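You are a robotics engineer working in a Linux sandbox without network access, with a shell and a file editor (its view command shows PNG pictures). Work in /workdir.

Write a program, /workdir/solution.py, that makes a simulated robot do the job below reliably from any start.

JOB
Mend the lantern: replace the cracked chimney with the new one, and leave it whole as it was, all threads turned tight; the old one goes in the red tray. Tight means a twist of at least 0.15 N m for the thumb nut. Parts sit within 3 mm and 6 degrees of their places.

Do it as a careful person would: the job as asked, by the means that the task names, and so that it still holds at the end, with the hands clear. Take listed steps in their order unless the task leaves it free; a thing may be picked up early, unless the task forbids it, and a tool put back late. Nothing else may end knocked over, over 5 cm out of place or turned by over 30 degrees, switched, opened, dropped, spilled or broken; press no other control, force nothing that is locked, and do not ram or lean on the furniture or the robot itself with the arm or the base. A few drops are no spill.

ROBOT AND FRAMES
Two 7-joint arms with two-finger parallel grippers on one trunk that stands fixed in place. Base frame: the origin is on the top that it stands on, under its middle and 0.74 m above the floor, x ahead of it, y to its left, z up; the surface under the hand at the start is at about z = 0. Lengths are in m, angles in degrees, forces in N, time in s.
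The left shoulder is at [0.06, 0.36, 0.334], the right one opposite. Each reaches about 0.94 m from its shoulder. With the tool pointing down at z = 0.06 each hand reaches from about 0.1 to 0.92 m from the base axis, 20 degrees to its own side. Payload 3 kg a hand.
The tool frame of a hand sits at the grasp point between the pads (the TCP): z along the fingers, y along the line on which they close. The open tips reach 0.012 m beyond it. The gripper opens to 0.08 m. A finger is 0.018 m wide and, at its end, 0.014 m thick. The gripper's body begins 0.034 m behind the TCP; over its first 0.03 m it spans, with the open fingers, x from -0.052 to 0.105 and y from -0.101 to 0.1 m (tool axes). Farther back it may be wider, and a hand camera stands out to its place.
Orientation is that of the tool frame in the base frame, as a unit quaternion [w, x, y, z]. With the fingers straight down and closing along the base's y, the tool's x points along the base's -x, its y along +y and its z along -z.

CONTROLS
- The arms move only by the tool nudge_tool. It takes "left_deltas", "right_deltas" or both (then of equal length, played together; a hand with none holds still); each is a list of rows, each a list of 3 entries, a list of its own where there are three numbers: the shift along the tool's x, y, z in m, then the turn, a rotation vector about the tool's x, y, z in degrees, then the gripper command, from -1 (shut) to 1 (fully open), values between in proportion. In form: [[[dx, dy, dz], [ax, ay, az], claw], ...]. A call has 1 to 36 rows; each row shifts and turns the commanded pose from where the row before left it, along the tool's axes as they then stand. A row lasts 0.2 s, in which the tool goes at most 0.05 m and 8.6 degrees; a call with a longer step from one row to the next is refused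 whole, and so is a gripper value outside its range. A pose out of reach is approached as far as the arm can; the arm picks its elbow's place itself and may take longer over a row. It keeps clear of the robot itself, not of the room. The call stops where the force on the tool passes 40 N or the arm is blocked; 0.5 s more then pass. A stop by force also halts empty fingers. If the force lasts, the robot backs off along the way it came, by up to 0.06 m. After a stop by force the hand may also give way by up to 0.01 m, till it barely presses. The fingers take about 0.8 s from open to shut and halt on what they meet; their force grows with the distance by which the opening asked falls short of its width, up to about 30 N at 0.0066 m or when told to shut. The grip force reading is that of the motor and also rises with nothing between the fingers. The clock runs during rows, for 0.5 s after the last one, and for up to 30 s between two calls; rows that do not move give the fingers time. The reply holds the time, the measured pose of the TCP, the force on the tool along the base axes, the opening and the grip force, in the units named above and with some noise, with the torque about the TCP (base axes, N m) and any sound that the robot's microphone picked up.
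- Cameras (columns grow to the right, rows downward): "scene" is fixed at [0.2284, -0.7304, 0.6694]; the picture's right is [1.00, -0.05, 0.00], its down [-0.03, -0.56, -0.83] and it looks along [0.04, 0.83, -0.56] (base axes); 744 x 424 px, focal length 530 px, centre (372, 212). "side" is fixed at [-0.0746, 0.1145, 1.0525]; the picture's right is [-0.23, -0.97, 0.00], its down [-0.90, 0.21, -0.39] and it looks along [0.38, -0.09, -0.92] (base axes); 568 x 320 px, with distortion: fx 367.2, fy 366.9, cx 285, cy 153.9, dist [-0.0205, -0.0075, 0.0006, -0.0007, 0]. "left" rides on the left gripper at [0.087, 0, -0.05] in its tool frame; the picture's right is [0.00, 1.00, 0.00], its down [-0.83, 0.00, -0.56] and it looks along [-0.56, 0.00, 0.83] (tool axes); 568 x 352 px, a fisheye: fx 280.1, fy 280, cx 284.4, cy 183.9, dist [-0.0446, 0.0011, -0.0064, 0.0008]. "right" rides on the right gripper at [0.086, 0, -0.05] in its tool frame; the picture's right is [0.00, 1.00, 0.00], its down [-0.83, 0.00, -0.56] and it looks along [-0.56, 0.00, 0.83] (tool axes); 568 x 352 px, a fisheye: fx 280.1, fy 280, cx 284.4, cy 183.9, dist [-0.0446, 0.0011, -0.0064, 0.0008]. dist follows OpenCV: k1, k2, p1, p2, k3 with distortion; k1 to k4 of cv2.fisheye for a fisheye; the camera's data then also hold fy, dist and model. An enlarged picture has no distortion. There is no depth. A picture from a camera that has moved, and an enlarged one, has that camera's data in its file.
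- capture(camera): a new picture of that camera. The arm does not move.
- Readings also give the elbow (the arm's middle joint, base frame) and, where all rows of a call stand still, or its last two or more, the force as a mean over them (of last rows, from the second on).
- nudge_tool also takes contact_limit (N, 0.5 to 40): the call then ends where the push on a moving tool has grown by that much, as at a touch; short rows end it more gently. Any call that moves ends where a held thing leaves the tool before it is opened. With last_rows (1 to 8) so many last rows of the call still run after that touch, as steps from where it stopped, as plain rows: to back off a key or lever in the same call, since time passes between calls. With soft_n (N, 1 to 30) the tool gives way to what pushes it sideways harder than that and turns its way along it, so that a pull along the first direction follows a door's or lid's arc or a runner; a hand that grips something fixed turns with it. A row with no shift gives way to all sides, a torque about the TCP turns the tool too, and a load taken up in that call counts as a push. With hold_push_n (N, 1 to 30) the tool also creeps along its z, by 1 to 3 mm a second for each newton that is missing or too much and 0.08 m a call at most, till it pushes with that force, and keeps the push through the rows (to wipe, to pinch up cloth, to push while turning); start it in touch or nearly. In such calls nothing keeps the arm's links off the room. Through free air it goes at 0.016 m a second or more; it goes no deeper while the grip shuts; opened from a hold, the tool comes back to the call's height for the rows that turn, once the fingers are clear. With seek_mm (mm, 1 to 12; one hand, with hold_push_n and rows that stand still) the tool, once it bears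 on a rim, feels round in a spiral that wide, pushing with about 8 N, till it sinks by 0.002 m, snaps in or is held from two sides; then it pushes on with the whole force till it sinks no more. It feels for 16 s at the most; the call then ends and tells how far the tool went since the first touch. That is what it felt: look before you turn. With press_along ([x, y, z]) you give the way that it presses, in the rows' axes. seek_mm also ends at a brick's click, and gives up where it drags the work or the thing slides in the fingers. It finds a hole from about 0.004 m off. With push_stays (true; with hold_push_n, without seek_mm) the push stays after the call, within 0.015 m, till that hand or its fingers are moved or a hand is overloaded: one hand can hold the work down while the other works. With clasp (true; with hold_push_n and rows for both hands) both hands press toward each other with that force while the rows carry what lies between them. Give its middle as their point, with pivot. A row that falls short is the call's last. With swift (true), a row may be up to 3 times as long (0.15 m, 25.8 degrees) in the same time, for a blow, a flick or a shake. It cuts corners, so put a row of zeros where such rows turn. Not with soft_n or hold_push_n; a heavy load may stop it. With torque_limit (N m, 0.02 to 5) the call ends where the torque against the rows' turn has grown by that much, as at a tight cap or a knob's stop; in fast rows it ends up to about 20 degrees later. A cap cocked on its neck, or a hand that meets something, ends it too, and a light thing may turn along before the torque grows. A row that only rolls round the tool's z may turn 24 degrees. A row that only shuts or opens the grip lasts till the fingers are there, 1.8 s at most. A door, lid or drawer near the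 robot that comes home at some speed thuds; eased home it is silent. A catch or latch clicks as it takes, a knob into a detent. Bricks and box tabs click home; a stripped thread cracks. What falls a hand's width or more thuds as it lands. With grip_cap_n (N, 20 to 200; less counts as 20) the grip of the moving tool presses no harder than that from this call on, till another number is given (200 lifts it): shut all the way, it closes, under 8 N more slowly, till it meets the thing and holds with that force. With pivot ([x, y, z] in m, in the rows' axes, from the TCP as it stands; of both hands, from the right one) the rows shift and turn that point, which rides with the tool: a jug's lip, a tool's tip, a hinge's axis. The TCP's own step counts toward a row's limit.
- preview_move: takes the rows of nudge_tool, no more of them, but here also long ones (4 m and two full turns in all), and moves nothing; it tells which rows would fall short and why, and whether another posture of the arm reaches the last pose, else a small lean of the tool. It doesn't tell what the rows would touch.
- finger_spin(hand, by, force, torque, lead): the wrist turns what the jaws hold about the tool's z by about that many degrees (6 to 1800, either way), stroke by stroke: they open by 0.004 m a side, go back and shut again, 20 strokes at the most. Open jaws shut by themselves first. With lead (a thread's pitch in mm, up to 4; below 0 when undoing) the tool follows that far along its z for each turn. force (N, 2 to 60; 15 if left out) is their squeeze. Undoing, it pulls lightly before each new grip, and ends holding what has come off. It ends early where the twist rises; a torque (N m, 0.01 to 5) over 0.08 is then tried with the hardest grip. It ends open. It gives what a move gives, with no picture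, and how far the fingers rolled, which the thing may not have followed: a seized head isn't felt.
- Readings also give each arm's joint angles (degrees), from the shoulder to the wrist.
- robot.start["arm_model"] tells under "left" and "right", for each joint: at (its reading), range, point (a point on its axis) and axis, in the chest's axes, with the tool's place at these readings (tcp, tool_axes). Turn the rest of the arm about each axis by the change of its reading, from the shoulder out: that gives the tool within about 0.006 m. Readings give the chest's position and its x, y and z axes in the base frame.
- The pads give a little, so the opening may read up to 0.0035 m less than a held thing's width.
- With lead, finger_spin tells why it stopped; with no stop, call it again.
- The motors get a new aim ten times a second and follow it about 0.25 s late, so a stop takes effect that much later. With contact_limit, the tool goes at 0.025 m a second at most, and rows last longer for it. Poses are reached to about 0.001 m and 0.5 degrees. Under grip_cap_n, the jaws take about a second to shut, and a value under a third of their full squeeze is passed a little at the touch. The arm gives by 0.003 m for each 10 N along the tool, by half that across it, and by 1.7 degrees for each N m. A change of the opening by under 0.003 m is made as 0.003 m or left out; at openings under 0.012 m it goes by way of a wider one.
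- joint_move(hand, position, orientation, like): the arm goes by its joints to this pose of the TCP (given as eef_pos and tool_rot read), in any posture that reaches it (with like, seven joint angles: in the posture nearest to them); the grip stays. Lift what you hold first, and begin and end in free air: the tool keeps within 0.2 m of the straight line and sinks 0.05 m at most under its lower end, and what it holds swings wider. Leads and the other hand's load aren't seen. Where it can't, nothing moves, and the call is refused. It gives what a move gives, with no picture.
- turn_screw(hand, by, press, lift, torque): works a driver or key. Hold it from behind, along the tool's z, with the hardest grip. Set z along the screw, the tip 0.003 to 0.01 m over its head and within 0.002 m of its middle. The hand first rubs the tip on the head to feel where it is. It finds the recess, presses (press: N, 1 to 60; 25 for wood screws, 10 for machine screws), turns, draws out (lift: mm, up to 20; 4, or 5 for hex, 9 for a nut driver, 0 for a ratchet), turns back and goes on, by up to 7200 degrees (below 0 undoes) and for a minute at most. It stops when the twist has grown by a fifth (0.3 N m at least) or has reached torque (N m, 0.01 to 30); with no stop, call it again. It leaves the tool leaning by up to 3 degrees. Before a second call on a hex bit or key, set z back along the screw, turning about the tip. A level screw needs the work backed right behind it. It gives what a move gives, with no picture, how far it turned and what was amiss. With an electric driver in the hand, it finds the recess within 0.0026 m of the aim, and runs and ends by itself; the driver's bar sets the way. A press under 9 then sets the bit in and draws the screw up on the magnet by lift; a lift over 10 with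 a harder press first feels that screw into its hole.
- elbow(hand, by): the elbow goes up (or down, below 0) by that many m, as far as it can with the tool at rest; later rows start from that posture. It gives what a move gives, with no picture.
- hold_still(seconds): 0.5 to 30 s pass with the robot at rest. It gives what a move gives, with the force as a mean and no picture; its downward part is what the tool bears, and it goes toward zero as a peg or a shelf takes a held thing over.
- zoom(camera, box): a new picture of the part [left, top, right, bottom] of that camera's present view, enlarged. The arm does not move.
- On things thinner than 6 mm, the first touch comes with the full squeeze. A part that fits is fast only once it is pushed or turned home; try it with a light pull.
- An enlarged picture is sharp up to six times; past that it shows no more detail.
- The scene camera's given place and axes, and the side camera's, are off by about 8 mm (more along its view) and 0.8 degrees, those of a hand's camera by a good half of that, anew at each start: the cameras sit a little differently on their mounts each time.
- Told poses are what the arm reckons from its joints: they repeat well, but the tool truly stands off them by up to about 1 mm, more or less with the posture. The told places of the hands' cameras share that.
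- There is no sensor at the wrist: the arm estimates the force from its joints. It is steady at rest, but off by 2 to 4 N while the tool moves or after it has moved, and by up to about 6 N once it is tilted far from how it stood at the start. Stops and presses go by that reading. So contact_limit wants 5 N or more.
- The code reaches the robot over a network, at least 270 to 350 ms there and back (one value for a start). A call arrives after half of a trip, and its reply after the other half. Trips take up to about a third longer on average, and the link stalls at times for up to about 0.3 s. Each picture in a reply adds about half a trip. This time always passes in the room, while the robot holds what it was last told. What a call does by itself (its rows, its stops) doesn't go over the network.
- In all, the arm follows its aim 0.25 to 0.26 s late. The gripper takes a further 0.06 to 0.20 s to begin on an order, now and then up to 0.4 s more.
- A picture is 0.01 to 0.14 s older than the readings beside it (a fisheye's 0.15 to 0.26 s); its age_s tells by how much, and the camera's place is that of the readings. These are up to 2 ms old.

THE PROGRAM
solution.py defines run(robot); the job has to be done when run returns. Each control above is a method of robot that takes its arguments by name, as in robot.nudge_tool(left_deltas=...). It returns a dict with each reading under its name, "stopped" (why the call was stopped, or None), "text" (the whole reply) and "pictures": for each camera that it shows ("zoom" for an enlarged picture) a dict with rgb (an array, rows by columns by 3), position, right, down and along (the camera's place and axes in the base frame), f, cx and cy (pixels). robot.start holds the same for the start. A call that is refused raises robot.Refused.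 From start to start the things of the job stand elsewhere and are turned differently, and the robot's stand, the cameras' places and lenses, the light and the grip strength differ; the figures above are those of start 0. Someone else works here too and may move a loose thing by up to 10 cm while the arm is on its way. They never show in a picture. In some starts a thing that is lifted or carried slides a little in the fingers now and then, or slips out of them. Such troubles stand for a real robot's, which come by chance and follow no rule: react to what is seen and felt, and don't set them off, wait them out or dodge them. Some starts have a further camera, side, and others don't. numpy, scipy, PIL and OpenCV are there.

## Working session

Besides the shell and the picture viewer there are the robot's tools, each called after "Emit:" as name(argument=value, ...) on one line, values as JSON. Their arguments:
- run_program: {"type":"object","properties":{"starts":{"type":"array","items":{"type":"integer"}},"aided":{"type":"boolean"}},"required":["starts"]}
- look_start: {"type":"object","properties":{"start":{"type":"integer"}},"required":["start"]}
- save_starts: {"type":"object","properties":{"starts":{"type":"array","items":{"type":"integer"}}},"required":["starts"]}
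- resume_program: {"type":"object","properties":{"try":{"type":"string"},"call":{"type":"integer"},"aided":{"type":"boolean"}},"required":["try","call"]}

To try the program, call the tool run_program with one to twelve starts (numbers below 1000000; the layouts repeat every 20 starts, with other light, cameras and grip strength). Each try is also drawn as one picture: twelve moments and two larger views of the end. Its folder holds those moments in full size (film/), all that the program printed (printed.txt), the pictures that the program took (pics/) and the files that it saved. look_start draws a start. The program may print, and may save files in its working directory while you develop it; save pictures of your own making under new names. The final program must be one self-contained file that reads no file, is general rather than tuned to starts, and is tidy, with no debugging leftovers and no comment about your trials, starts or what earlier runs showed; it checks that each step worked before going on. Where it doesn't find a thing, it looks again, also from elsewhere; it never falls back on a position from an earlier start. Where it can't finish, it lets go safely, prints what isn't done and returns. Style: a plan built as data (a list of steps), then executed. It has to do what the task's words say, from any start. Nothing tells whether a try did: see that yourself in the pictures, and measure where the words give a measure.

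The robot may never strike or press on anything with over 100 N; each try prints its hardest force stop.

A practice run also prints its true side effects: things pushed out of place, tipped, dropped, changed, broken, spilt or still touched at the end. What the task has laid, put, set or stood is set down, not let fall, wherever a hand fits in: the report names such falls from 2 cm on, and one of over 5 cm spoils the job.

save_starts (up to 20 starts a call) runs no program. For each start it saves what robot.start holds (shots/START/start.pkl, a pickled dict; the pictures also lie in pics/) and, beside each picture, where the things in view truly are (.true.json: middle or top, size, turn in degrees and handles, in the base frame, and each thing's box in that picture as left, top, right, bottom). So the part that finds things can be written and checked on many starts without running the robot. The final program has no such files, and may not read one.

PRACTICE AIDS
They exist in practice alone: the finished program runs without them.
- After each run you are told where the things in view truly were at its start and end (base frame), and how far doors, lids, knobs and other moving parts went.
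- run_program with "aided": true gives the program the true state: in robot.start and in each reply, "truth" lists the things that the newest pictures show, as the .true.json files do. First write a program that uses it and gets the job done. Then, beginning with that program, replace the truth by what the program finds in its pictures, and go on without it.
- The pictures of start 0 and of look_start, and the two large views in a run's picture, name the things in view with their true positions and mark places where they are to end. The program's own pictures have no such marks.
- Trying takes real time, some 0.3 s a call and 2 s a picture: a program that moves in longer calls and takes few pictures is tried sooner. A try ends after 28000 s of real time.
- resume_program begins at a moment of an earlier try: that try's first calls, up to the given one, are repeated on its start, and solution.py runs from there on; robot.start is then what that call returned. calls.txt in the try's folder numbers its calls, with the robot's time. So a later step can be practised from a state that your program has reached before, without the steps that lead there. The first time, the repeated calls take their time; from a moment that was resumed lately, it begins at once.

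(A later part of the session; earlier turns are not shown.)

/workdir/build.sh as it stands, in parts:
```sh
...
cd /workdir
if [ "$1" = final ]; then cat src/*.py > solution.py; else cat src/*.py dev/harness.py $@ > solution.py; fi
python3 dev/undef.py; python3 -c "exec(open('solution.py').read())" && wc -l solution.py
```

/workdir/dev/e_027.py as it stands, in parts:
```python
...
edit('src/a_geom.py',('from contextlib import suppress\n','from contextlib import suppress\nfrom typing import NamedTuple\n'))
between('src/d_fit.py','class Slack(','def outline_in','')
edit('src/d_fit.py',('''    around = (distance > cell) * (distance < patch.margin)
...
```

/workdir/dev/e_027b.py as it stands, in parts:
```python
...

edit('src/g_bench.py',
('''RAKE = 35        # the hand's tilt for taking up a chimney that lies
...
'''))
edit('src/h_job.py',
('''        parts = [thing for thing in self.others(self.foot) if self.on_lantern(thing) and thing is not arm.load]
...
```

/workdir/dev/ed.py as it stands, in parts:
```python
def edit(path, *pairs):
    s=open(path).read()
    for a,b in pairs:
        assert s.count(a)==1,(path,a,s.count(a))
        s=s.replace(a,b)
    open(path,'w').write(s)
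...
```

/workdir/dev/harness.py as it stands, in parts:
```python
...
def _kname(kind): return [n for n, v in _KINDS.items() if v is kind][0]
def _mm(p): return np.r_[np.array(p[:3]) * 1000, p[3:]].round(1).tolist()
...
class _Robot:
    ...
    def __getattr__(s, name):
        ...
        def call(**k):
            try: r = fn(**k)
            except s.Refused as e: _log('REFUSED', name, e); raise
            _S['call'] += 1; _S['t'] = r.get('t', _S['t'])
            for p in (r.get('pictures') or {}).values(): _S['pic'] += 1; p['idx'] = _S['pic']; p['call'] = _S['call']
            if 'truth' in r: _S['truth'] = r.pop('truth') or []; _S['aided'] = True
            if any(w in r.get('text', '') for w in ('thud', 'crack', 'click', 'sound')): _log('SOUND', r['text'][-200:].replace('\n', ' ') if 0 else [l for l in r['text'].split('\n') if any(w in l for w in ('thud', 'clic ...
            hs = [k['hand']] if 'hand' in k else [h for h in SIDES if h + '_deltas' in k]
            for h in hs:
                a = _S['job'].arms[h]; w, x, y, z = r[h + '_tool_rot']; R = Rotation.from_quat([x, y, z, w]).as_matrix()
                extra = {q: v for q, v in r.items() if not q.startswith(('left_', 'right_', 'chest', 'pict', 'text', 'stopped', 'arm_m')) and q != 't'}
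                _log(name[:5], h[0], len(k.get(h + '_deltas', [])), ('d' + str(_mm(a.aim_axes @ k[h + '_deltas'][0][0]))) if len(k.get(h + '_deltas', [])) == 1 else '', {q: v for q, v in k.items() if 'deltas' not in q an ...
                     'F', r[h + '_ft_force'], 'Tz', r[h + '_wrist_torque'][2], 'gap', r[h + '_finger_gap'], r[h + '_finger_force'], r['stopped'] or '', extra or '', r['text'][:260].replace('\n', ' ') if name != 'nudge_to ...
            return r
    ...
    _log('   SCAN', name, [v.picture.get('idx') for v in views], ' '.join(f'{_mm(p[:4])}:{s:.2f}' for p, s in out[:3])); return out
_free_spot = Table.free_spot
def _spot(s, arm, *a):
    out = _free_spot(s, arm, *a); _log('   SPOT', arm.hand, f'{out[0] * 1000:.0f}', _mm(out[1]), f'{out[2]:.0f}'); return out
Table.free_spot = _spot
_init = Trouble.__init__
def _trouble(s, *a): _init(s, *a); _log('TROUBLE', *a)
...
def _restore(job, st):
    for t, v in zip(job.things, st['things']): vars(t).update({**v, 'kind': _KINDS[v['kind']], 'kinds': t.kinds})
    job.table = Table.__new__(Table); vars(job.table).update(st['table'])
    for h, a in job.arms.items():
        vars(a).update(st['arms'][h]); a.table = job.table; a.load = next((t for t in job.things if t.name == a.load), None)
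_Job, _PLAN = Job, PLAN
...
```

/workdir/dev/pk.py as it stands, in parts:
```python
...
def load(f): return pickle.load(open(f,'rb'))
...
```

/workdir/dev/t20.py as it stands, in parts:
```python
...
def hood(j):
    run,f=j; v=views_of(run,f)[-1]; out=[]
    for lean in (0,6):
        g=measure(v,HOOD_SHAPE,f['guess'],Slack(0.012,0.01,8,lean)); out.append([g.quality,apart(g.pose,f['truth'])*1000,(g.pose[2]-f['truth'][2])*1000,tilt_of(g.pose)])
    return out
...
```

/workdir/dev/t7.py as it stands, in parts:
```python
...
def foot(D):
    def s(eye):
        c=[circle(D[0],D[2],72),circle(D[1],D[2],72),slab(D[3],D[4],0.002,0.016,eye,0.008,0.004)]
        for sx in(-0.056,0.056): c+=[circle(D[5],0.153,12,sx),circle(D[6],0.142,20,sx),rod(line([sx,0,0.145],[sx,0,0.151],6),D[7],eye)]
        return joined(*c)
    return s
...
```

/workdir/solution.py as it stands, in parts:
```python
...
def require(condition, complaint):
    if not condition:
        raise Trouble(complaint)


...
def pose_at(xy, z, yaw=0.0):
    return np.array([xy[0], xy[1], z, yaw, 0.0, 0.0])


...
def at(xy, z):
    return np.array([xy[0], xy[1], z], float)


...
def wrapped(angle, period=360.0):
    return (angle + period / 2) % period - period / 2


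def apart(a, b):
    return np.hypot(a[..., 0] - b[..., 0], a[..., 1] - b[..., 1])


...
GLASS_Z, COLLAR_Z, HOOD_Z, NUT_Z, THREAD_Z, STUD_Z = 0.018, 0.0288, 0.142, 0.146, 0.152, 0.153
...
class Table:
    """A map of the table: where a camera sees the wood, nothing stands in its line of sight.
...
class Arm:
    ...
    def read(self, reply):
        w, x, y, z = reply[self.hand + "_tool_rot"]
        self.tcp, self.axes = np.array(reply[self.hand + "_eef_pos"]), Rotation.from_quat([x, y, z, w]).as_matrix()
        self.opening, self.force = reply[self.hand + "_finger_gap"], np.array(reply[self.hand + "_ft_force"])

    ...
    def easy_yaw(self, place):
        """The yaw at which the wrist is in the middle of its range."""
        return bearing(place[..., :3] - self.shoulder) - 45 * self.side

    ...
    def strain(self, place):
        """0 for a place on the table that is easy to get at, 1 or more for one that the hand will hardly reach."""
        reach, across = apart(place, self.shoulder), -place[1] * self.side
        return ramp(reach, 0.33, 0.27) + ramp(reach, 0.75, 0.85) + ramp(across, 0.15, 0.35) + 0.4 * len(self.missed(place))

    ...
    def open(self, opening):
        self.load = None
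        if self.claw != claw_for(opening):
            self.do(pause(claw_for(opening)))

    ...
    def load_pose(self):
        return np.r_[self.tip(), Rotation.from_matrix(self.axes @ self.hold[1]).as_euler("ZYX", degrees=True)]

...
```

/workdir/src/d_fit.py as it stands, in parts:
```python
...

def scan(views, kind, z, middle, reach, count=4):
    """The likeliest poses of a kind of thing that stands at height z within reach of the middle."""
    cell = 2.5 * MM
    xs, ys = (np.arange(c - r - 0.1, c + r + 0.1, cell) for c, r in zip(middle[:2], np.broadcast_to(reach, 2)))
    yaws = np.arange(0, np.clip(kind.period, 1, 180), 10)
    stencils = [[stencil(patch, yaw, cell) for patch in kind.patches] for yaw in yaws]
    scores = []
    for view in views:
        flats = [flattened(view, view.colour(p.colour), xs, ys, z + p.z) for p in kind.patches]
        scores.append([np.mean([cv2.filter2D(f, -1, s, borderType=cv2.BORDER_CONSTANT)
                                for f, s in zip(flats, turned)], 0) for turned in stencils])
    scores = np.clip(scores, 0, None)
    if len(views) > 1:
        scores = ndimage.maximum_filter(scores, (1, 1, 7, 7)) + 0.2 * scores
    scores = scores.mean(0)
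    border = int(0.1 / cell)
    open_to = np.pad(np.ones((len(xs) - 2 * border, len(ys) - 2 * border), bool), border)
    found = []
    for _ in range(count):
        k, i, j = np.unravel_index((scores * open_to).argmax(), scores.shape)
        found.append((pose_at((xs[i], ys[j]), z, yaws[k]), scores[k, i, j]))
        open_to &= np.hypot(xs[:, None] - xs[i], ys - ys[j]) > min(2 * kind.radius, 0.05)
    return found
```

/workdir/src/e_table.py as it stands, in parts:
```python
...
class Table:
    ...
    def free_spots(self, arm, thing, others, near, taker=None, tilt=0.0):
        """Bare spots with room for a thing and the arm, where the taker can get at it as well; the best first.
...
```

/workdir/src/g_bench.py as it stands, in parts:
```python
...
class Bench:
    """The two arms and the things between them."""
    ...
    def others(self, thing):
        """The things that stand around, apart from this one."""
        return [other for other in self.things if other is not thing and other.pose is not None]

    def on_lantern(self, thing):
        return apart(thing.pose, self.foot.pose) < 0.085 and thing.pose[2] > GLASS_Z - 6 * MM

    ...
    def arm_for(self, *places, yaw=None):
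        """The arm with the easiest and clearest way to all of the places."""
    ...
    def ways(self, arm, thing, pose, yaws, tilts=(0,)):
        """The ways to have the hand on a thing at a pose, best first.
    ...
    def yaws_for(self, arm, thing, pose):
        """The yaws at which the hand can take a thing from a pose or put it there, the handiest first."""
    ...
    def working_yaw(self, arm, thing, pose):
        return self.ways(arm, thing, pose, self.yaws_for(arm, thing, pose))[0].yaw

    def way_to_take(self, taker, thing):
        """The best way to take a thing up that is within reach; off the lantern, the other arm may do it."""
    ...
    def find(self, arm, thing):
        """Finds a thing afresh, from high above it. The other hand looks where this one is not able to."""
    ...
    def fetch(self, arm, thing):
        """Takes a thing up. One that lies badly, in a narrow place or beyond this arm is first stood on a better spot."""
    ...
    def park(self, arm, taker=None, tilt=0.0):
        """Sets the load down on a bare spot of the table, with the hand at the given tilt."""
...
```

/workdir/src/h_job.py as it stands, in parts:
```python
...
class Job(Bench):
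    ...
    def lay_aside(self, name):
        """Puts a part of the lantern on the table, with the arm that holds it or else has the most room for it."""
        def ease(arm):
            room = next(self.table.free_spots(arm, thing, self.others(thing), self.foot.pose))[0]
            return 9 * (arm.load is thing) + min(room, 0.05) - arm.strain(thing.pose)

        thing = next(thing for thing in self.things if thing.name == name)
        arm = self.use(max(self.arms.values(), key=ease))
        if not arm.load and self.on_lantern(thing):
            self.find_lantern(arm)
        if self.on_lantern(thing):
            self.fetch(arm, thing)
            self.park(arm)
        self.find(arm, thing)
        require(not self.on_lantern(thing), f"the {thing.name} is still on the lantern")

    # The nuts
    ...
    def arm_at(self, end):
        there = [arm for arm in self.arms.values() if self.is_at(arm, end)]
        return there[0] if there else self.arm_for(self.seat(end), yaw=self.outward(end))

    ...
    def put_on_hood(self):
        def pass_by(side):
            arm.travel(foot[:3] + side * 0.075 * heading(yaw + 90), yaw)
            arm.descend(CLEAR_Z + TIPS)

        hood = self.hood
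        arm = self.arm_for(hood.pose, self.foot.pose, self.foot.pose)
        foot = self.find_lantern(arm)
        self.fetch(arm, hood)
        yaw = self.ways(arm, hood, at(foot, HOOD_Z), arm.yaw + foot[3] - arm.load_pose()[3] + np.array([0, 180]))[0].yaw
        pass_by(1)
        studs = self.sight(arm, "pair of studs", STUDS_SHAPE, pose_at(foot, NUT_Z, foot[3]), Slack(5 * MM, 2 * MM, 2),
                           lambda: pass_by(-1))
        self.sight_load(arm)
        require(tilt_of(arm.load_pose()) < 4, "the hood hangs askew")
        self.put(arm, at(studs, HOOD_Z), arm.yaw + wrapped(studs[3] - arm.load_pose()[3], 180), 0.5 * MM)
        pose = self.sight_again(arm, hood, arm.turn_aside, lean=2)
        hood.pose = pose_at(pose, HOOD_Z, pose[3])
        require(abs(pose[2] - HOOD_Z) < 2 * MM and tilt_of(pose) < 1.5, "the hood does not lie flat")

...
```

```bash
cd /workdir && cat src_026/g_bench.py | sed -n 1,330p
```

```text
# ---------------------------------------------------------------- finding and handling things

LIKELY = 0.2     # the least colour score worth a closer look
LOOK_Z = 0.37    # the TCP's height for a look around
TRAY_Z = 0.005   # the floor of either tray
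TOO_HARD = 0.7   # the strain from which a place is left to the other arm
RAKE = 35        # the hand's tilt for taking up a chimney that lies
TOPPLE = 40      # the hand's tilt at which a nut falls from its edge onto a face
MEETING = np.array([0.45, 0.0, 0.45])   # where one hand passes a nut to the other
# Where the left hand looks at the whole table from (x, y, z, yaw); the right one mirrors it.
OUTLOOKS = [(0.4, 0.4, 0.45, -90), (0.28, 0.32, 0.48, -35), (0.55, 0.36, 0.42, -125)]


def grasp_point(kind, pose):
    return placed(pose, kind.grip.z * UP)


class Thing:
    """A thing of the job: its height in the lantern, the postures that it can take, and how it was last seen."""

    def __init__(self, name, seat_z, *kinds):
        self.name, self.seat_z, self.kinds = name, seat_z, kinds
        self.kind, self.pose, self.lost = kinds[0], None, False

    def slack(self, reach, rise, turn, lean=0.0):
        slack = Slack(reach, rise, turn, lean) if self.kind.period else Slack(reach, rise)
        return slack._replace(lean=6) if tilt_of(self.pose) > 3 else slack

    def upright(self):
        return self.kind is self.kinds[0] and not tilt_of(self.pose)


class Bench:
    """The two arms and the things between them."""

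    def __init__(self, robot):
        self.robot = robot
        self.arms = {hand: Arm(robot, hand) for hand in SIDES}
        self.foot, self.tray = Thing("lantern's foot", 0.0, FOOT), Thing("red tray", 0.0, TRAY)
        self.hood = Thing("hood", HOOD_Z, HOOD)
        self.old, self.new = (Thing(f"{state} chimney", GLASS_Z, CHIMNEY, LYING_CHIMNEY) for state in ("cracked", "new"))
        self.nuts = [Thing(f"{which} thumb nut", NUT_Z, NUT, LEANING_NUT, UPTURNED_NUT, NUT_ON_EDGE)
                     for which in ("first", "second")]
        self.things = [self.foot, self.hood, self.tray, self.old, self.new, *self.nuts]
        self.outlooks = itertools.cycle(OUTLOOKS)
        self.table = None

    def others(self, thing):
        """The things that stand around, apart from this one."""
        return [other for other in self.things if other is not thing and other.pose is not None]

    def on_lantern(self, thing):
        return apart(thing.pose, self.foot.pose) < 0.07 and thing.pose[2] > GLASS_Z - 6 * MM

    # Choosing an arm and a yaw

    def partner(self, arm):
        return next(other for other in self.arms.values() if other is not arm)

    def use(self, arm):
        """Gets the other arm out of this one's way."""
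        self.partner(arm).go_home()
        return arm

    def arm_for(self, *places, yaw=None):
        """The arm with the easiest and clearest way to all of the places."""
        def effort(arm, place):
            twisted = 0.0 if yaw is None else abs(wrapped(yaw - arm.easy_yaw(place)))
            room = min(self.table.room_along(place, (place[:3] + arm.shoulder) / 2), 0.1)
            return arm.strain(place) + ramp(twisted, 100, 125) + 0.1 * (apart(place, arm.shoulder) - room + twisted / 300)

        return self.use(min(self.arms.values(), key=lambda arm: sum(effort(arm, place) for place in places)))

    def able(self, arm, place):
        """This arm, if it has a load or gets at the place well enough; else the one that is best for it."""
        return self.use(arm) if arm.load or arm.strain(place) < TOO_HARD else self.arm_for(place)

    def roomy_yaw(self, arm, thing, place, yaws):
        """The first of the yaws that is easy on the wrist, leaves the gripper room at a place and has not failed there."""
        yaws = arm.yaw_at(place, np.array(yaws, float))
        others = [other for other in self.others(thing) if apart(other.pose, place) > 0.04]
        room = np.minimum(self.table.hand_room(place[:3], yaws, others), 0.04)
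        strain = ramp(abs(yaws - arm.easy_yaw(place)), 120, 150) + sum(0.1 * (abs(yaws - yaw) < 30) for yaw in arm.missed(place))
        return yaws[np.argmax(room - strain - 1e-3 * np.arange(len(yaws)))]

    def working_yaw(self, arm, thing, pose):
        """The hand's yaw for taking a thing from a pose or putting it there."""
        easy, fan = arm.easy_yaw(pose), np.array([0, 20, -20, 40, -40, 60, -60, 80, -80, 100, -100])
        over_foot = apart(pose, self.foot.pose) < 0.08
        if thing.kind.period:
            home = self.foot.pose if thing is self.hood else pose
            yaws = pose[3] + 180 * np.round(wrapped(arm.easy_yaw(home) - home[3]) / 180) + np.array([0, 180])
        elif thing.kind is LEANING_NUT:
            yaws = easy + wrapped(bearing(axes_of(pose)[:, 2]) - easy, 180) + np.array([0, 180])
        elif over_foot and thing.kind is CHIMNEY:
            yaws = sorted(self.foot.pose[3] + np.array([35, -35, 145, -145]), key=lambda yaw: abs(wrapped(yaw - easy)))
        elif over_foot and pose[2] > GLASS_H:
            yaws = bearing(pose[:3] - self.foot.pose[:3]) + fan[:5]
            return yaws[np.argmax(-ramp(abs(wrapped(yaws - easy)), 100, 150))]
        else:
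            yaws = easy + fan
        return self.roomy_yaw(arm, thing, pose, yaws)

    # Finding

    def overview(self):
        """Pictures of the whole table, from both hands and the fixed cameras."""
        x, y, z, yaw = next(self.outlooks)
        for arm in self.arms.values():
            arm.travel(np.array([x, y * arm.side, 0]), yaw * arm.side, z)
        fixed = [name for name in self.robot.start["pictures"] if name not in SIDES]
        return ([arm.look() for arm in self.arms.values()]
                + [View(self.robot.capture(camera=name)["pictures"][name]) for name in fixed])

    def sightings(self, views, thing, middle=(0.48, 0.0), reach=(0.42, 0.58)):
        """The likely kinds and poses of a thing by its colours, on the table or on the lantern, best first."""
        kinds = {id(kind.patches): kind for kind in reversed(thing.kinds)}.values()
        found = [(score * (1.0 if self.table.room(pose[None, :3])[0] > 0 else 0.5), kind, pose)
                 for kind in kinds for z in {0.0, thing.seat_z} for pose, score in scan(views, kind, z, middle, reach)
                 if score > LIKELY and not self.is_twin(thing, pose) and (z == 0 or apart(pose, self.foot.pose) < 0.2)]
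        return [(kind, pose) for _, kind, pose in sorted(found, key=lambda entry: -entry[0])]

    def is_twin(self, thing, pose):
        return any(other.kinds[0] is thing.kinds[0] and apart(pose, other.pose) < 1.5 * other.kind.radius
                   for other in self.others(thing))

    def recognise(self, arm, thing, kind, guess):
        """The kind and pose of a thing at a guessed place; of postures that fit well, the least ambiguous one."""
        if kind.shape is None:
            return kind, guess
        view = arm.zoom(kind.shape, guess, 0.017)
        level = pose_at(guess, guess[2], thing.pose[3] + wrapped(guess[3] - thing.pose[3], 180))
        likes = sorted((like for like in thing.kinds if like.patches is kind.patches), key=lambda like: like.shape.sure)
        fits = [(like, measure(view, like.shape, level, Slack(0.012, rise, like.turn, like.lean)))
                for like in likes for rise in (3 * MM, 0.012)]
        kind, (pose, quality, _) = max(fits, key=lambda entry: min(entry[1].quality - entry[0].shape.sure, 0.2))
        require(quality > kind.shape.sure and not self.is_twin(thing, pose), f"the {thing.name} is not seen there")
        if kind.grip and kind.radius * np.radians(tilt_of(pose)) < 3 * MM:
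            kind, pose = NUT if kind is LEANING_NUT else kind, pose_at(grasp_point(kind, pose), pose[2], pose[3])
        pose[2] = max(pose[2], 0.0)
        return kind, pose

    def look_around(self, arm, thing, place, turn):
        """Gives what passes for a thing around a place, as seen from above it."""
        with suppress(Trouble):
            arm = self.able(arm, place)
            arm.travel(place, arm.easy_yaw(place) + turn, LOOK_Z)
            for kind, pose in self.sightings([arm.look()], thing, place, 0.2)[:6]:
                with suppress(Trouble):
                    return [self.recognise(arm, thing, kind, pose)]
        return []

    def guesses(self, arm, thing):
        """Where a thing may be: where it was, then what shows around there, then all over the table."""
        kind, last = thing.kind, thing.pose
        if kind.shape and not thing.lost:
            yield kind, last
        for turn in (0, 90, -90):
            yield from self.look_around(arm, thing, last, turn)
        for _, lead in self.sightings(self.overview(), thing)[:5]:
            yield from self.look_around(arm, thing, lead, 0)

    def find(self, arm, thing):
        """Finds a thing afresh, from high above it. The other hand looks where this one is not able to."""
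        last = thing.kind, thing.pose
        for thing.kind, guess in self.guesses(arm, thing):
            try:
                looker = self.able(arm, guess)
                if thing.kind.shape:
                    looker.travel(guess, self.working_yaw(looker, thing, guess))
                thing.kind, thing.pose = self.recognise(looker, thing, thing.kind, guess)
                thing.lost = False
                self.use(arm)
                return thing.pose
            except Trouble:
                thing.kind, thing.pose = last
                arm.check_load()
        raise Trouble(f"the {thing.name} is not to be found")

    def sight(self, arm, name, shape, guess, slack, move=None):
        """Measures a pose in an enlarged picture; given a move, in one before it and one after it."""
        def glance():
            fit = measure(arm.zoom(shape, guess, slack.reach + 5 * MM), shape, guess, slack)
            require(fit.quality > shape.sure, f"the {name} is not seen where it should be")
            return fit

        fits = [glance()]
        if move:
            move()
            fits.append(glance())
        pose = agreed(fits, slack) if move else fits[0].pose
        pose[2] = max(pose[2], 0.0)
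        return pose

    def sight_again(self, arm, thing, move=None, lean=0.0):
        """Measures a thing that should not have moved by much."""
        cell = thing.kind.shape.cell
        thing.pose = self.sight(arm, thing.name, thing.kind.shape, thing.pose, thing.slack(5 * cell, 3 * cell, 3, lean), move)
        return thing.pose

    def sight_load(self, arm):
        """Measures how the load hangs in the fingers."""
        arm.check_load()
        thing, shape = arm.load, arm.load.kind.grip.shape
        pose = self.sight(arm, thing.name, shape, arm.load_pose(), thing.slack(7 * shape.cell, 6 * shape.cell, 3, 4))
        arm.note_load(pose[:3], axes_of(pose))

    # Handling

    def pick(self, arm, thing):
        """Takes up a thing that has just been found."""
        target = grasp_point(thing.kind, thing.pose)
        arm.open(thing.kind.grip.opening)
        arm.travel(target, self.working_yaw(arm, thing, thing.pose))
        arm.descend(target[2])
        turned = thing.pose[3] - self.sight_again(arm, thing)[3]
        arm.settle(grasp_point(thing.kind, thing.pose), arm.yaw - turned)
        arm.shut_on(thing)
        arm.go(arm.aim + 0.025 * UP, step=5 * MM)
        arm.check_load()

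    def pick_fallen(self, arm, chimney):
        """Takes a lying chimney by one end, with the hand raked, and turns it upright in the air."""
        pose = self.sight_again(arm, chimney, lambda: arm.go(arm.aim + 0.1 * heading(arm.yaw + 90)), lean=4)
        ends = {turn: placed(pose, (GLASS_H / 2 - 0.015) * heading(turn) + (GLASS_R + 4.5 * MM) * UP) for turn in (0, 180)}
        rooms = {turn: min(self.table.hand_room(end + ahead * heading(pose[3] + turn), pose[3] + turn, self.others(chimney))
                           for ahead in np.array([0.0, 0.06, 0.12])[:, None, None])[0] for turn, end in ends.items()}
        twists = {turn: abs(wrapped(pose[3] + turn - arm.easy_yaw(pose))) for turn in ends}
        turn = max(ends, key=lambda turn: min(rooms[turn], 0.04) - ramp(twists[turn], 120, 150))
        arm.open(chimney.kind.grip.opening)
        arm.travel(ends[turn], pose[3] + turn)
        arm.set_tilt(RAKE)
        arm.descend(ends[turn][2])
        arm.settle(ends[turn], within=1.5 * MM)
        arm.shut_on(chimney)
        upright = axes_of(pose_at(pose, 0, turn)) @ np.array([[0, 0, 1], [0, 1, 0], [-1, 0, 0]])
        arm.note_load(placed(pose, (GLASS_R + RIM_R) * UP - GLASS_H / 2 * heading(turn)), axes_of(pose) @ upright)
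        arm.rise(CLEAR_Z + GLASS_H)
        arm.set_tilt(RAKE - 90)

    def hand_over(self, giver):
        """Passes a nut to the other hand, fingers against fingers, which turns it over; gives that arm."""
        nut, taker = giver.load, self.partner(giver)
        giver.rise()
        self.sight_load(giver)
        taker.open(NUT.grip.opening)
        for arm in (giver, taker):
            arm.travel(MEETING + [0, 0.2 * arm.side, 0], -90 * arm.side, MEETING[2])
            arm.set_tilt(-90, bank=-45)
        try:
            giver.go(MEETING)
            along = giver.axes[:, 2]
            taker.go(giver.tip() + 0.05 * along)
            taker.settle(giver.tip() + 0.05 * along)
            giver.check_load()
            taker.approach(taker.aim - (0.05 + NUT_H - NUT.grip.z) * along)
            taker.shut_on(nut)
            taker.note_load(giver.tip() - NUT_H * along, taker.axes * [-1, 1, -1])
            giver.open(NUT.grip.opening)
        finally:
            for arm in (giver, taker):
                if not arm.load:
                    arm.open(NUT.grip.opening)
                arm.go(MEETING + [0, 0.2 * arm.side, 0])
                arm.set_tilt(0.0)
        taker.check_load()
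        return taker

    def set_right(self, arm, thing, taker):
        """Takes up a thing however it lies, turns it toward upright and sets it down for the taker."""
        self.find(arm, thing)
        (self.pick_fallen if thing.kind is LYING_CHIMNEY else self.pick)(arm, thing)
        if thing.kind is UPTURNED_NUT:
            arm = self.hand_over(arm)
        elif thing.kind is NUT_ON_EDGE:
            arm.rise()
            arm.set_tilt(TOPPLE)
        thing.kind = thing.kinds[0]
        self.park(self.use(arm), taker)

    def fetch(self, arm, thing):
        """Takes a thing up. One that lies badly, or beyond this arm, is first stood on a better spot."""
        for _ in range(5):
            if arm.load is thing:
                return
            pose = self.find(arm, thing)
            helper = arm if self.on_lantern(thing) else self.able(arm, pose)
            if helper is arm and thing.upright():
                self.pick(arm, thing)
            else:
                self.set_right(helper, thing, arm)
        require(arm.load is thing, f"the {thing.name} does not come to stand upright")

    def set_down(self, arm, place, yaw, over, within):
        """Lowers the load onto a place below the hand and keeps hold of it; gives how far above it it rests."""
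        above, yaw = place[:3] + over * UP, arm.yaw_at(place, yaw)
        arm.go(at(arm.tcp_for(above, yaw), arm.aim[2]), yaw)
        arm.descend(arm.tcp_for(above, yaw)[2])
        arm.settle(above, yaw, within)
        return arm.touch_down(place[2]) - place[2]

    def put(self, arm, place, yaw, within):
        """Sets the load down exactly at a place, lets go and sees that it stays there."""
        thing, height = arm.load, self.set_down(arm, place, yaw, 0.016, within)
        require(abs(height) < 3 * MM, f"the {thing.name} rests {height / MM:.0f} mm off its height")
        self.release(arm, place[2])
        self.sight_again(arm, thing)

    def release(self, arm, z):
        """Lets go of the load where it rests at height z, and draws the hand up."""
        thing, pose = arm.load, arm.load_pose()
        thing.pose = pose_at(pose, z, pose[3])
        arm.open(thing.kind.grip.opening)
        arm.go(arm.aim - 0.04 * arm.aim_axes[:, 2], step=0.01)
        arm.rise()

    def park(self, arm, taker=None):
        """Sets the load down on a bare spot of the table."""
        thing, leeway = arm.load, 0.02
        _, spot, yaw = self.table.free_spot(arm, thing.kind.radius, self.others(thing), self.foot.pose, taker)
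        arm.travel(spot, yaw)
        with suppress(Trouble):
            if not arm.tilt:
                self.sight_load(arm)
                leeway = 3 * MM + thing.kind.radius * np.radians(tilt_of(arm.load_pose()))
        arm.check_load()
        try:
            require(self.set_down(arm, spot, yaw, leeway + 0.008, 2 * MM) < leeway, "the spot is not bare")
```

```bash
cd /workdir && cat dev/lib.py dev/pk.py dev/show.py dev/undef.py dev/x_preview.py; ls runs | tail -40; cat runs/027*/log.txt | cut -c1-400 | head -40
```

```text
import sys; sys.path.insert(0,'/workdir/dev')
from pk import *
import os,time
for _f in sorted(glob.glob('/workdir/src/[a-e]_*.py')): exec(open(_f).read())
tumbled_outline, lying_outline, on_edge_outline = (k.shape.outline for k in (LYING_HOOD, LYING_CHIMNEY, NUT_ON_EDGE))
np.set_printoptions(precision=3,suppress=True,linewidth=200)
def draw(view,shape=None,pose=None,matches=(),up=1):
    im=cv2.resize(bgr(view.picture),None,fx=up,fy=up,interpolation=cv2.INTER_CUBIC)
    q=lambda u:tuple(int(v) for v in np.round(((np.clip(u,-5000,5000)+0.5)*up-0.5)*16))
    if shape:
        for u in outline_in(view,shape,pose)[1]: cv2.circle(im,q(u),12,(255,0,255),-1,cv2.LINE_AA,4)
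    for m in matches:
        if m.view is view:
            for u,w in zip(m.pixels,m.weights):
                if w>0.2: cv2.circle(im,q(u),8,(255,255,0),-1,cv2.LINE_AA,4)
    return im
def mm(p): return np.r_[np.array(p[:3])*1000,p[3:]].round(2)
def picture(run,idx):
    fs=[f for f in sorted(glob.glob(f'/workdir/runs/{run}/pics/*.png'),key=lambda f:int(os.path.basename(f).split('_')[0])) if '/000_' not in f]
    f=fs[idx-1]; j=json.load(open(f[:-4]+'.json'))
    p={k:(np.array(v) if isinstance(v,list) else v) for k,v in j.items()}; p['rgb']=cv2.imread(f)[...,::-1].copy(); return p
def fits_of(run): return load(f'/workdir/runs/{run}/fits.pkl')
def views_of(run,f): return [View(picture(run,i),f['mount']) for i in f['pics']]
def shape_of(f): return Shape(globals()[f['shape']+'_outline'],f['cell'],0)
def refit(run,f): return measure(views_of(run,f)[-1],shape_of(f),f['guess'],Slack(*f['slack']))
import pickle,glob,cv2,numpy as np,sys
sys.path.insert(0,'/workdir')
from sheet import sheet
def load(f): return pickle.load(open(f,'rb'))
def bgr(p): return np.ascontiguousarray(p['rgb'][...,::-1])
if __name__=='__main__':
    fs=sys.argv[3:]
    sheet([bgr(load(f)['pic']) for f in fs],'/workdir/v/a.png',int(sys.argv[1]),float(sys.argv[2]),[f[5:-4] for f in fs])
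import json
def truths(s):
    T={}
    for f in sorted(glob.glob(f'/workdir/shots/{s%20}/pics/*.true.json')):
        for t in json.load(open(f))['things']:
            if 'centre' in t: T[t['name']]=t
    return T
def alltruth(d):
    T=truths(int(d.split('start')[1].strip('/')))
    for f in sorted(glob.glob(d+'/*.pkl'))[:12]:
        for t in load(f).get('truth') or []:
            if 'centre' in t and t['name'] not in T: T[t['name']]=t
    return T
# show.py cols scale run idx... [run idx...]   (idx 'e' = last film frame, 'r' suffix = raw)
from lib import *
if os.path.exists('/workdir/v/a.png'): os.remove('/workdir/v/a.png')
ims=[];labs=[]
for a in sys.argv[3:]:
    if 'start' in a: run=a; F=fits_of(run); continue
    if a[0]=='f': ims.append(cv2.resize(cv2.imread(sorted(glob.glob(f'/workdir/runs/{run}/film/*'))[int(a[1:])]),(568,324))); labs.append(a); continue
    i=int(a.rstrip('r')); f=[f for f in F if i in f['pics'] and 'pose' in f and not f.get('agreed')]
    if f and a[-1]!='r':
        f=f[-1]; ims.append(draw(View(picture(run,i),f['mount']),shape_of(f),f['pose'])); labs.append(f"{run[9:]} {i} {f['shape']} {f['q']:.2f}")
    else: ims.append(bgr(picture(run,i))); labs.append(f'{run[9:]} {i}')
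sheet(ims,'/workdir/v/a.png',int(sys.argv[1]),float(sys.argv[2]),labs)
import symtable, builtins, sys, ast, re
src=open('/workdir/solution.py').read(); g={}; exec(src,g)
def walk(t):
    for s in t.get_symbols():
        if s.is_global() and s.is_referenced() and s.get_name() not in g and not hasattr(builtins,s.get_name()) and not s.get_name().startswith('_'): print('undefined',s.get_name(),'in',t.get_name())
    for c in t.get_children(): walk(c)
walk(symtable.symtable(src,'s','exec'))
body=src.split('# ================================================================ dev harness')[0]
for n in ast.walk(ast.parse(body)):
    names=[n.name] if isinstance(n,(ast.FunctionDef,ast.ClassDef)) else [n.id] if isinstance(n,ast.Name) and isinstance(n.ctx,ast.Store) else []
    for x in names:
        if len(re.findall(r'\b'+x+r'\b',body))<2 and x not in ('run','_') : print('unused',x)

def run(robot):
    job = _Job(robot); arm = job.arms['left']; f = open('out.txt', 'w')
    def show(tag, r): print(tag, {k: v for k, v in r.items() if k not in ('pictures', 'truth', 'arm_model')}, file=f); f.flush()
    like = robot.start['left_joint angles']
    def rows(*legs):
        out = []; save = arm.aim, arm.aim_axes, arm.yaw, arm.tilt
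        for p, yaw, tilt in legs:
            arm.tilt = tilt; R = arm.axes_at(yaw)
            out.append([((np.array(p) - arm.aim) @ arm.aim_axes).round(4).tolist(), Rotation.from_matrix(arm.aim_axes.T @ R).as_rotvec(degrees=True).round(1).tolist(), 1])
            arm.aim, arm.aim_axes = np.array(p), R
        arm.aim, arm.aim_axes, arm.yaw, arm.tilt = save
        return out
    for tag, legs in [('ok', [((0.5, 0.3, 0.3), -40, 0), ((0.5, 0.3, 0.3), -40, 35), ((0.5, 0.3, 0.1), -40, 35)]),
                      ('far', [((0.37, -0.345, 0.3), -11, 0), ((0.37, -0.345, 0.3), -11, 35), ((0.37, -0.345, 0.05), -11, 35)]),
                      ('wrist', [((0.6, 0.25, 0.3), 20, 0), ((0.6, 0.25, 0.3), 20, -55), ((0.6, 0.25, 0.11), 20, -55), ((0.58, 0.25, 0.3), 20, -55), ((0.58, 0.25, 0.3), 20, 0)]),
                      ('base', [((0.15, 0.1, 0.3), -100, 0), ((0.15, 0.1, 0.02), -100, 0)]),
                      ('twist', [((0.5, 0.3, 0.3), 100, 0), ((0.5, 0.3, 0.3), 170, 0)])]:
        t0 = _time.time(); show(tag, robot.preview_move(left_deltas=rows(*legs))); print('took', _time.time() - t0, file=f)
    arm.go(np.array([0.6, 0.3, 0.36]), -40)
    q = Rotation.from_matrix(arm.axes_at(-70)).as_quat()[[3, 0, 1, 2]].round(4).tolist()
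    t0 = _time.time(); show('jm', robot.joint_move(hand='left', position=[0.36, 0.5, 0.45], orientation=q, like=like)); print('took', _time.time() - t0, file=f)
    print(robot.start['arm_model']['left'], file=f)
021_start0
022_start28
022_start29
022_start30
022_start31
022_start32
022_start33
022_start34
022_start35
022_start36
022_start37
022_start38
022_start39
023_start32
024_start30
025_start40
025_start41
025_start42
025_start43
025_start44
025_start45
025_start46
025_start47
025_start48
025_start49
025_start50
025_start51
026_start52
026_start53
026_start54
026_start55
026_start56
026_start57
026_start58
026_start59
026_start60
026_start61
026_start62
026_start63
027_start0cat: 'runs/027*/log.txt': No such file or directory
```

```bash
cd /workdir && ls runs/027_start0; cat runs/027_start0/out.txt | cut -c1-900
```

```text
calls.txt
film
film.png
out.txt
pics
printed.txt
solution.py
ok {'stopped': None, 'text': 'every row is in reach', 'every row is in reach': ''}
took 0.2891995906829834
far {'stopped': None, 'text': 'left hand would fall short: row 1, 2, 3 (row 1: the arm would meet the other arm; short by 0.297 m and 5.0 degrees; no clear posture reaches the last pose from here; it does with the tool turned by [-21.0, -18.0, 12.0] degrees about the base axes)', 'left hand would fall short': 'row 1, 2, 3 (row 1: the arm would meet the other arm; short by 0.297 m and 5.0 degrees; no clear posture reaches the last pose from here; it does with the tool turned by [-21.0, -18.0, 12.0] degrees about the base axes)'}
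took 0.712601900100708
wrist {'stopped': None, 'text': 'every row is in reach', 'every row is in reach': ''}
took 0.6193296909332275
base {'stopped': None, 'text': 'every row is in reach', 'every row is in reach': ''}
took 0.2948009967803955
twist {'stopped': None, 'text': 'left hand would fall short: row 2 (row 2: joint 2, 7 at its end (1 is at the shoulder); short by 0.002 m and 4.0 degrees; another posture of the arm reaches the last pose)', 'left hand would fall short': 'row 2 (row 2: joint 2, 7 at its end (1 is at the shoulder); short by 0.002 m and 4.0 degrees; another posture of the arm reaches the last pose)'}
took 0.5609261989593506
jm {'stopped': None, 'text': 't: 6.4\nleft_eef_pos: [0.3596, 0.5002, 0.4497]\nleft_tool_rot: [0.0, 0.573, 0.82, -0.001]\nleft_ft_force: [-0.3, -0.2, 0.6]\nleft_wrist_torque: [0.05, -0.1, 0.12]\nleft_finger_gap: 0.08\nleft_finger_force: 0.0\nleft_joint angles: [43.7, -65.0, -40.8, 135.7, -36.9, 100.2, -53.8]\nleft_elbow: [-0.0908, 0.579, 0.5241]\nright_eef_pos: [0.4955, -0.1811, 0.3692]\nright_tool_rot: [0.0, 0.0, 1.0, 0.0]\nright_ft_force: [0.2, -0.1, -0.1]\nright_wrist_torque: [0.01, 0.02, -0.03]\nright_finger_gap: 0.08\nright_finger_force: 0.0\nright_joint angles: [14.2, -14.9, 7.6, 129.3, 2.1, 65.5, 20.6]\nright_elbow: [0.055, -0.3499, 0.6598]\nchest position: [0.0001, -0.0001, 0.3339]\nchest axes: [[1.0, 0.0, 0.0], [0.0, 1.0, 0.0], [0.0, 0.0, 1.0]]', 't': 6.4, 'left_eef_pos': [0.3596, 0.5002, 0.4497], 'left_tool_rot': [0.0, 0.573, 0.82, -0.001], 'left_ft_force': [-0.3, -0.2, 0.6], 'l
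took 2.285097360610962
{'at': [6.21, -13.25, 6.76, 128.43, 1.66, 64.63, 12.04], 'range': [[-164.0, 164.0], [-99.0, 99.0], [-164.0, 164.0], [6.0, 174.0], [-164.0, 164.0], [-33.0, 179.0], [-209.0, 119.0]], 'point': [[0.06, 0.36, 0.0], [0.06, 0.36, 0.0], [-0.012, 0.3678, 0.3076], [0.0662, 0.3496, 0.3264], [0.4397, 0.2673, 0.2371], [0.4397, 0.2673, 0.2371], [0.526, 0.2489, 0.1303]], 'axis': [[0.0, 0.0, -1.0], [0.1082, 0.9941, 0.0], [0.2279, -0.0248, -0.9734], [0.2213, 0.9748, 0.027], [-0.8844, 0.1889, 0.4267], [0.2092, 0.9779, 0.0007], [-0.0019, -0.0003, 1.0]], 'slides': [False, False, False, False, False, False, False], 'tcp': [0.5262, 0.2489, 0.0303], 'tool_axes': [[-1.0, 0.0006, -0.0019], [0.0006, 1.0, 0.0003], [0.0019, 0.0003, -1.0]]}
```

```bash
cd /workdir && cat > dev/e_028.py <<'EOF'
import sys; sys.path.insert(0,'/workdir/dev')
from ed import *
edit('src/g_bench.py',
("""        return self.ways(arm, thing, pose, self.yaws_for(arm, thing, pose))[0].yaw
""", """        yaws = self.yaws_for(arm, thing, pose)
        return self.ways(arm, thing, pose, yaws)[0].yaw if thing.kind.grip else yaws[0]
"""))
edit('src/d_fit.py', ("reach, count=4)", "reach, count=6)"))
edit('src/h_job.py',
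("""        yaw = self.ways(arm, hood, at(foot, HOOD_Z), arm.yaw + foot[3] - arm.load_pose()[3] + np.array([0, 180]))[0].yaw
""", """        yaws = arm.yaw + foot[3] - arm.load_pose()[3] + np.array([0, 180])
        yaw = self.ways(arm, hood, pose_at(foot, HOOD_Z, foot[3]), yaws)[0].yaw
"""),
("""            return 9 * (arm.load is thing) + min(room, 0.05) - arm.strain(thing.pose)

""", """            return 9 * (arm.load is thing) + min(room, 0.05) - arm.strain(thing.pose)

        def in_the_way():
            return self.on_lantern(thing) or apart(thing.pose, self.tray.pose) < 0.08 + thing.kind.radius

"""),
("""        if self.on_lantern(thing):
            self.fetch(arm, thing)
            self.park(arm)
        self.find(arm, thing)
        require(not self.on_lantern(thing), f"the {thing.name} is still on the lantern")
""", """        if in_the_way():
            self.fetch(arm, thing)
            self.park(arm)
        self.find(arm, thing)
        require(not in_the_way(), f"the {thing.name} is still in the way")
"""))
edit('dev/harness.py',
("""            hs = [k['hand']] if""", """            if name == 'preview_move':
                if 'fall short' in r['text']: _log('PREVIEW', r['text'][:200])
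                return r
            hs = [k['hand']] if"""),
("""_free_spot = Table.free_spot
def _spot(s, arm, *a):
    out = _free_spot(s, arm, *a); _log('   SPOT', arm.hand, f'{out[0] * 1000:.0f}', _mm(out[1]), f'{out[2]:.0f}'); return out
Table.free_spot = _spot
""", """_free_spots = Table.free_spots
def _spots(s, arm, *a):
    out = list(_free_spots(s, arm, *a)); _log('   SPOT', arm.hand, *(f'{o[0] * 1000:.0f} {_mm(o[1])[:2]} {o[2]:.0f};' for o in out[:2])); return iter(out)
Table.free_spots = _spots
_way = Bench.way_to_take
def _way_log(s, taker, thing):
    w = _way(s, taker, thing); _log('   WAY', thing.name, _kname(thing.kind), w.arm.hand, 'for', taker.hand, f'merit {w.merit * 1000:.0f} yaw {w.yaw:.0f} tilt {w.tilt}', _mm(w.point)); return w
Bench.way_to_take = _way_log
"""),
("a.table = job.table; a.load", "a.misses = [m for m in a.misses if len(m) == 3]; a.table = job.table; a.load"))
EOF
cat dev/ed.py; python3 dev/e_028.py && ./build.sh
cat > dev/offl.py <<'EOF'
# offline: loads a saved state into a Job with a mock robot
import sys, os, glob, pickle, zlib
os.chdir('/tmp')
exec(open('/workdir/solution.py').read())
def _log(*a): pass
class Mock:
    Refused = KeyError
    def __init__(s, start): s.start = start
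    def preview_move(s, **k): return {'text': 'ok'}
def job_at(run, index):
    for i, call, blob in pickle.load(open(f'/workdir/runs/{run}/states.pkl', 'rb')):
        if i == index:
            st = pickle.loads(zlib.decompress(blob)); job = _Job(Mock(st['start'])); _restore(job, st); job.use = lambda arm: arm
            return job
def runs(*prefixes): return [os.path.basename(d) for p in prefixes for d in sorted(glob.glob(f'/workdir/runs/{p}*'))]
EOF
cat > dev/o1.py <<'EOF'
exec(open('/workdir/dev/offl.py').read())
seen=set()
def w(way, arm): return f"{way.arm.hand[0]}{'' if way.arm is arm else '!'} m{way.merit*1000:.0f} y{wrapped(way.yaw-way.arm.easy_yaw(way.point)):.0f}" + (f' T{way.tilt}' if way.tilt else '')
for run in runs('025','022','026'):
    lay=int(run.split('start')[1])%20
    if lay in seen or job_at(run,13) is None: continue
    seen.add(lay); out=[f'{lay:2d}']
    j=job_at(run,4); arm=[a for a in j.arms.values() if a.load][0]
    s=next(j.table.free_spots(arm,arm.load,j.others(arm.load),j.foot.pose)); out.append(f'nutspot {s[0]*1000:.0f} d{apart(s[1],j.foot.pose)*100:.0f}')
    j=job_at(run,7)
    ss=[next(j.table.free_spots(a,j.hood,j.others(j.hood),j.foot.pose)) for a in j.arms.values()]; out.append('hoodspot '+' '.join(f'{s[0]*1000:.0f}' for s in ss))
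    j=job_at(run,8); arm=j.arm_for(j.foot.pose,j.tray.pose); out.append('old '+w(j.way_to_take(arm,j.old),arm)); out.append('tray '+w(j.ways(arm,j.old,j.tray.pose,j.yaws_for(arm,j.old,j.tray.pose))[0],arm))
    j=job_at(run,9); arm=j.arm_for(j.new.pose,j.foot.pose,j.foot.pose); j.new.pose=job_at(run,9).new.pose; out.append('new '+w(j.way_to_take(arm,j.new),arm))
    j=job_at(run,10); arm=j.arm_for(j.hood.pose,j.foot.pose,j.foot.pose); out.append('hood '+w(j.way_to_take(arm,j.hood),arm))
    for i,e in ((11,0),(13,1)):
        j=job_at(run,i); arm=j.arm_at(e); out.append('nut '+w(j.way_to_take(arm,j.nuts[e]),arm))
    print(' | '.join(out))
EOF
python3 dev/o1.py
```

```text
def edit(path, *pairs):
    s=open(path).read()
    for a,b in pairs:
        assert s.count(a)==1,(path,a,s.count(a))
        s=s.replace(a,b)
    open(path,'w').write(s)
def between(path,start,end,new):
    s=open(path).read(); assert s.count(start)==1,(path,start,s.count(start)); i=s.index(start); j=s.index(end,i) if end else len(s)
    open(path,'w').write(s[:i]+new+s[j:])
undefined colour in top
undefined z in top
undefined n in top
undefined v in top
1717 solution.py
 0 | nutspot 48 d20 | hoodspot 50 46 | old l m40 y-16 | tray l m29 y0 | new r m7 y0 | hood l m40 y-1 | nut r m6 y0 T20 | nut l m6 y0 T20
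 1 | nutspot 50 d22 | hoodspot 50 50 | old r m6 y-56 | tray r m15 y0 | new l m34 y0 | hood l m40 y0 | nut r m40 y0 | nut l m40 y0
 2 | nutspot 52 d20 | hoodspot 50 53 | old r m40 y16 | tray r m29 y0 | new l m30 y0 | hood l m40 y14 | nut r m39 y-20 | nut l m40 y0
 3 | nutspot 53 d43 | hoodspot 40 51 | old r m40 y28 | tray r m40 y0 | new r m21 y0 | hood r m40 y-15 | nut r m10 y0 | nut l m40 y0
 4 | nutspot 50 d37 | hoodspot 45 40 | old r m39 y-78 | tray r m40 y0 | new l m25 y0 | hood l m40 y90 | nut r m31 y0 | nut l m40 y0
 5 | nutspot 37 d20 | hoodspot 1 0 | old r m40 y29 | tray r m29 y0 | new l m40 y0 | hood l m40 y-1 | nut r m-5 y0 | nut l m40 y0
 6 | nutspot 29 d19 | hoodspot 50 -10 | old l m40 y17 | tray l m40 y0 | new l m40 y0 | hood l m40 y-0 | nut r m13 y-120 | nut l m5 y0
 7 | nutspot 50 d20 | hoodspot 28 50 | old r m40 y7 | tray r m40 y0 | new l m-1 y0 | hood r m40 y-0 | nut r m13 y0 | nut l m40 y0
 8 | nutspot 50 d51 | hoodspot 50 -10 | old l m40 y-34 | tray l m29 y0 | new l m7 y0 | hood l m40 y-1 | nut r m40 y0 | nut l m6 y0 T20
 9 | nutspot 50 d38 | hoodspot 45 50 | old l m40 y-11 | tray l m29 y0 | new r m20 y0 | hood r m40 y-15 | nut r m25 y0 | nut l m6 y0 T20
10 | nutspot 55 d44 | hoodspot 50 -10 | old r m40 y-7 | tray r m40 y0 | new r m6 y0 | hood l m40 y-0 | nut r m18 y0 | nut l m8 y0
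11 | nutspot 54 d47 | hoodspot 45 16 | old r m40 y-6 | tray r m40 y0 | new r m0 y0 | hood l m40 y90 | nut r m40 y0 | nut l m40 y0
12 | nutspot 50 d21 | hoodspot 37 53 | old r m40 y31 | tray r m29 y0 | new l m23 y0 | hood r m40 y-0 | nut r m40 y0 | nut l m40 y0
13 | nutspot 28 d24 | hoodspot 29 -10 | old r m40 y23 | tray r m29 y0 | new l m40 y0 | hood l m40 y-0 | nut r m-5 y0 | nut l m40 y0
14 | nutspot 37 d22 | hoodspot 10 -0 | old l m40 y9 | tray l m40 y0 | new l m39 y0 | hood l m22 y-0 | nut r m-7 y20 | nut l m40 y0
15 | nutspot 51 d20 | hoodspot 41 50 | old r m40 y11 | tray r m29 y0 | new l m34 y0 | hood r m40 y-1 | nut r m40 y0 | nut l m40 y0
17 | nutspot 52 d22 | hoodspot 50 40 | old r m40 y-4 | tray r m18 y0 | new l m34 y0 | hood l m40 y-0 | nut r m40 y0 | nut l m39 y-20
19 | nutspot 52 d23 | hoodspot 52 51 | old r m40 y12 | tray r m40 y0 | new r m-6 y0 | hood l m40 y-0 | nut r m40 y0 | nut l m40 y0
18 | nutspot 54 d22 | hoodspot 53 55 | old r m31 y-29 | tray r m27 y0 | new l m34 y0 | hood l m40 y-0 | nut r m40 y0 | nut l m40 y0
```

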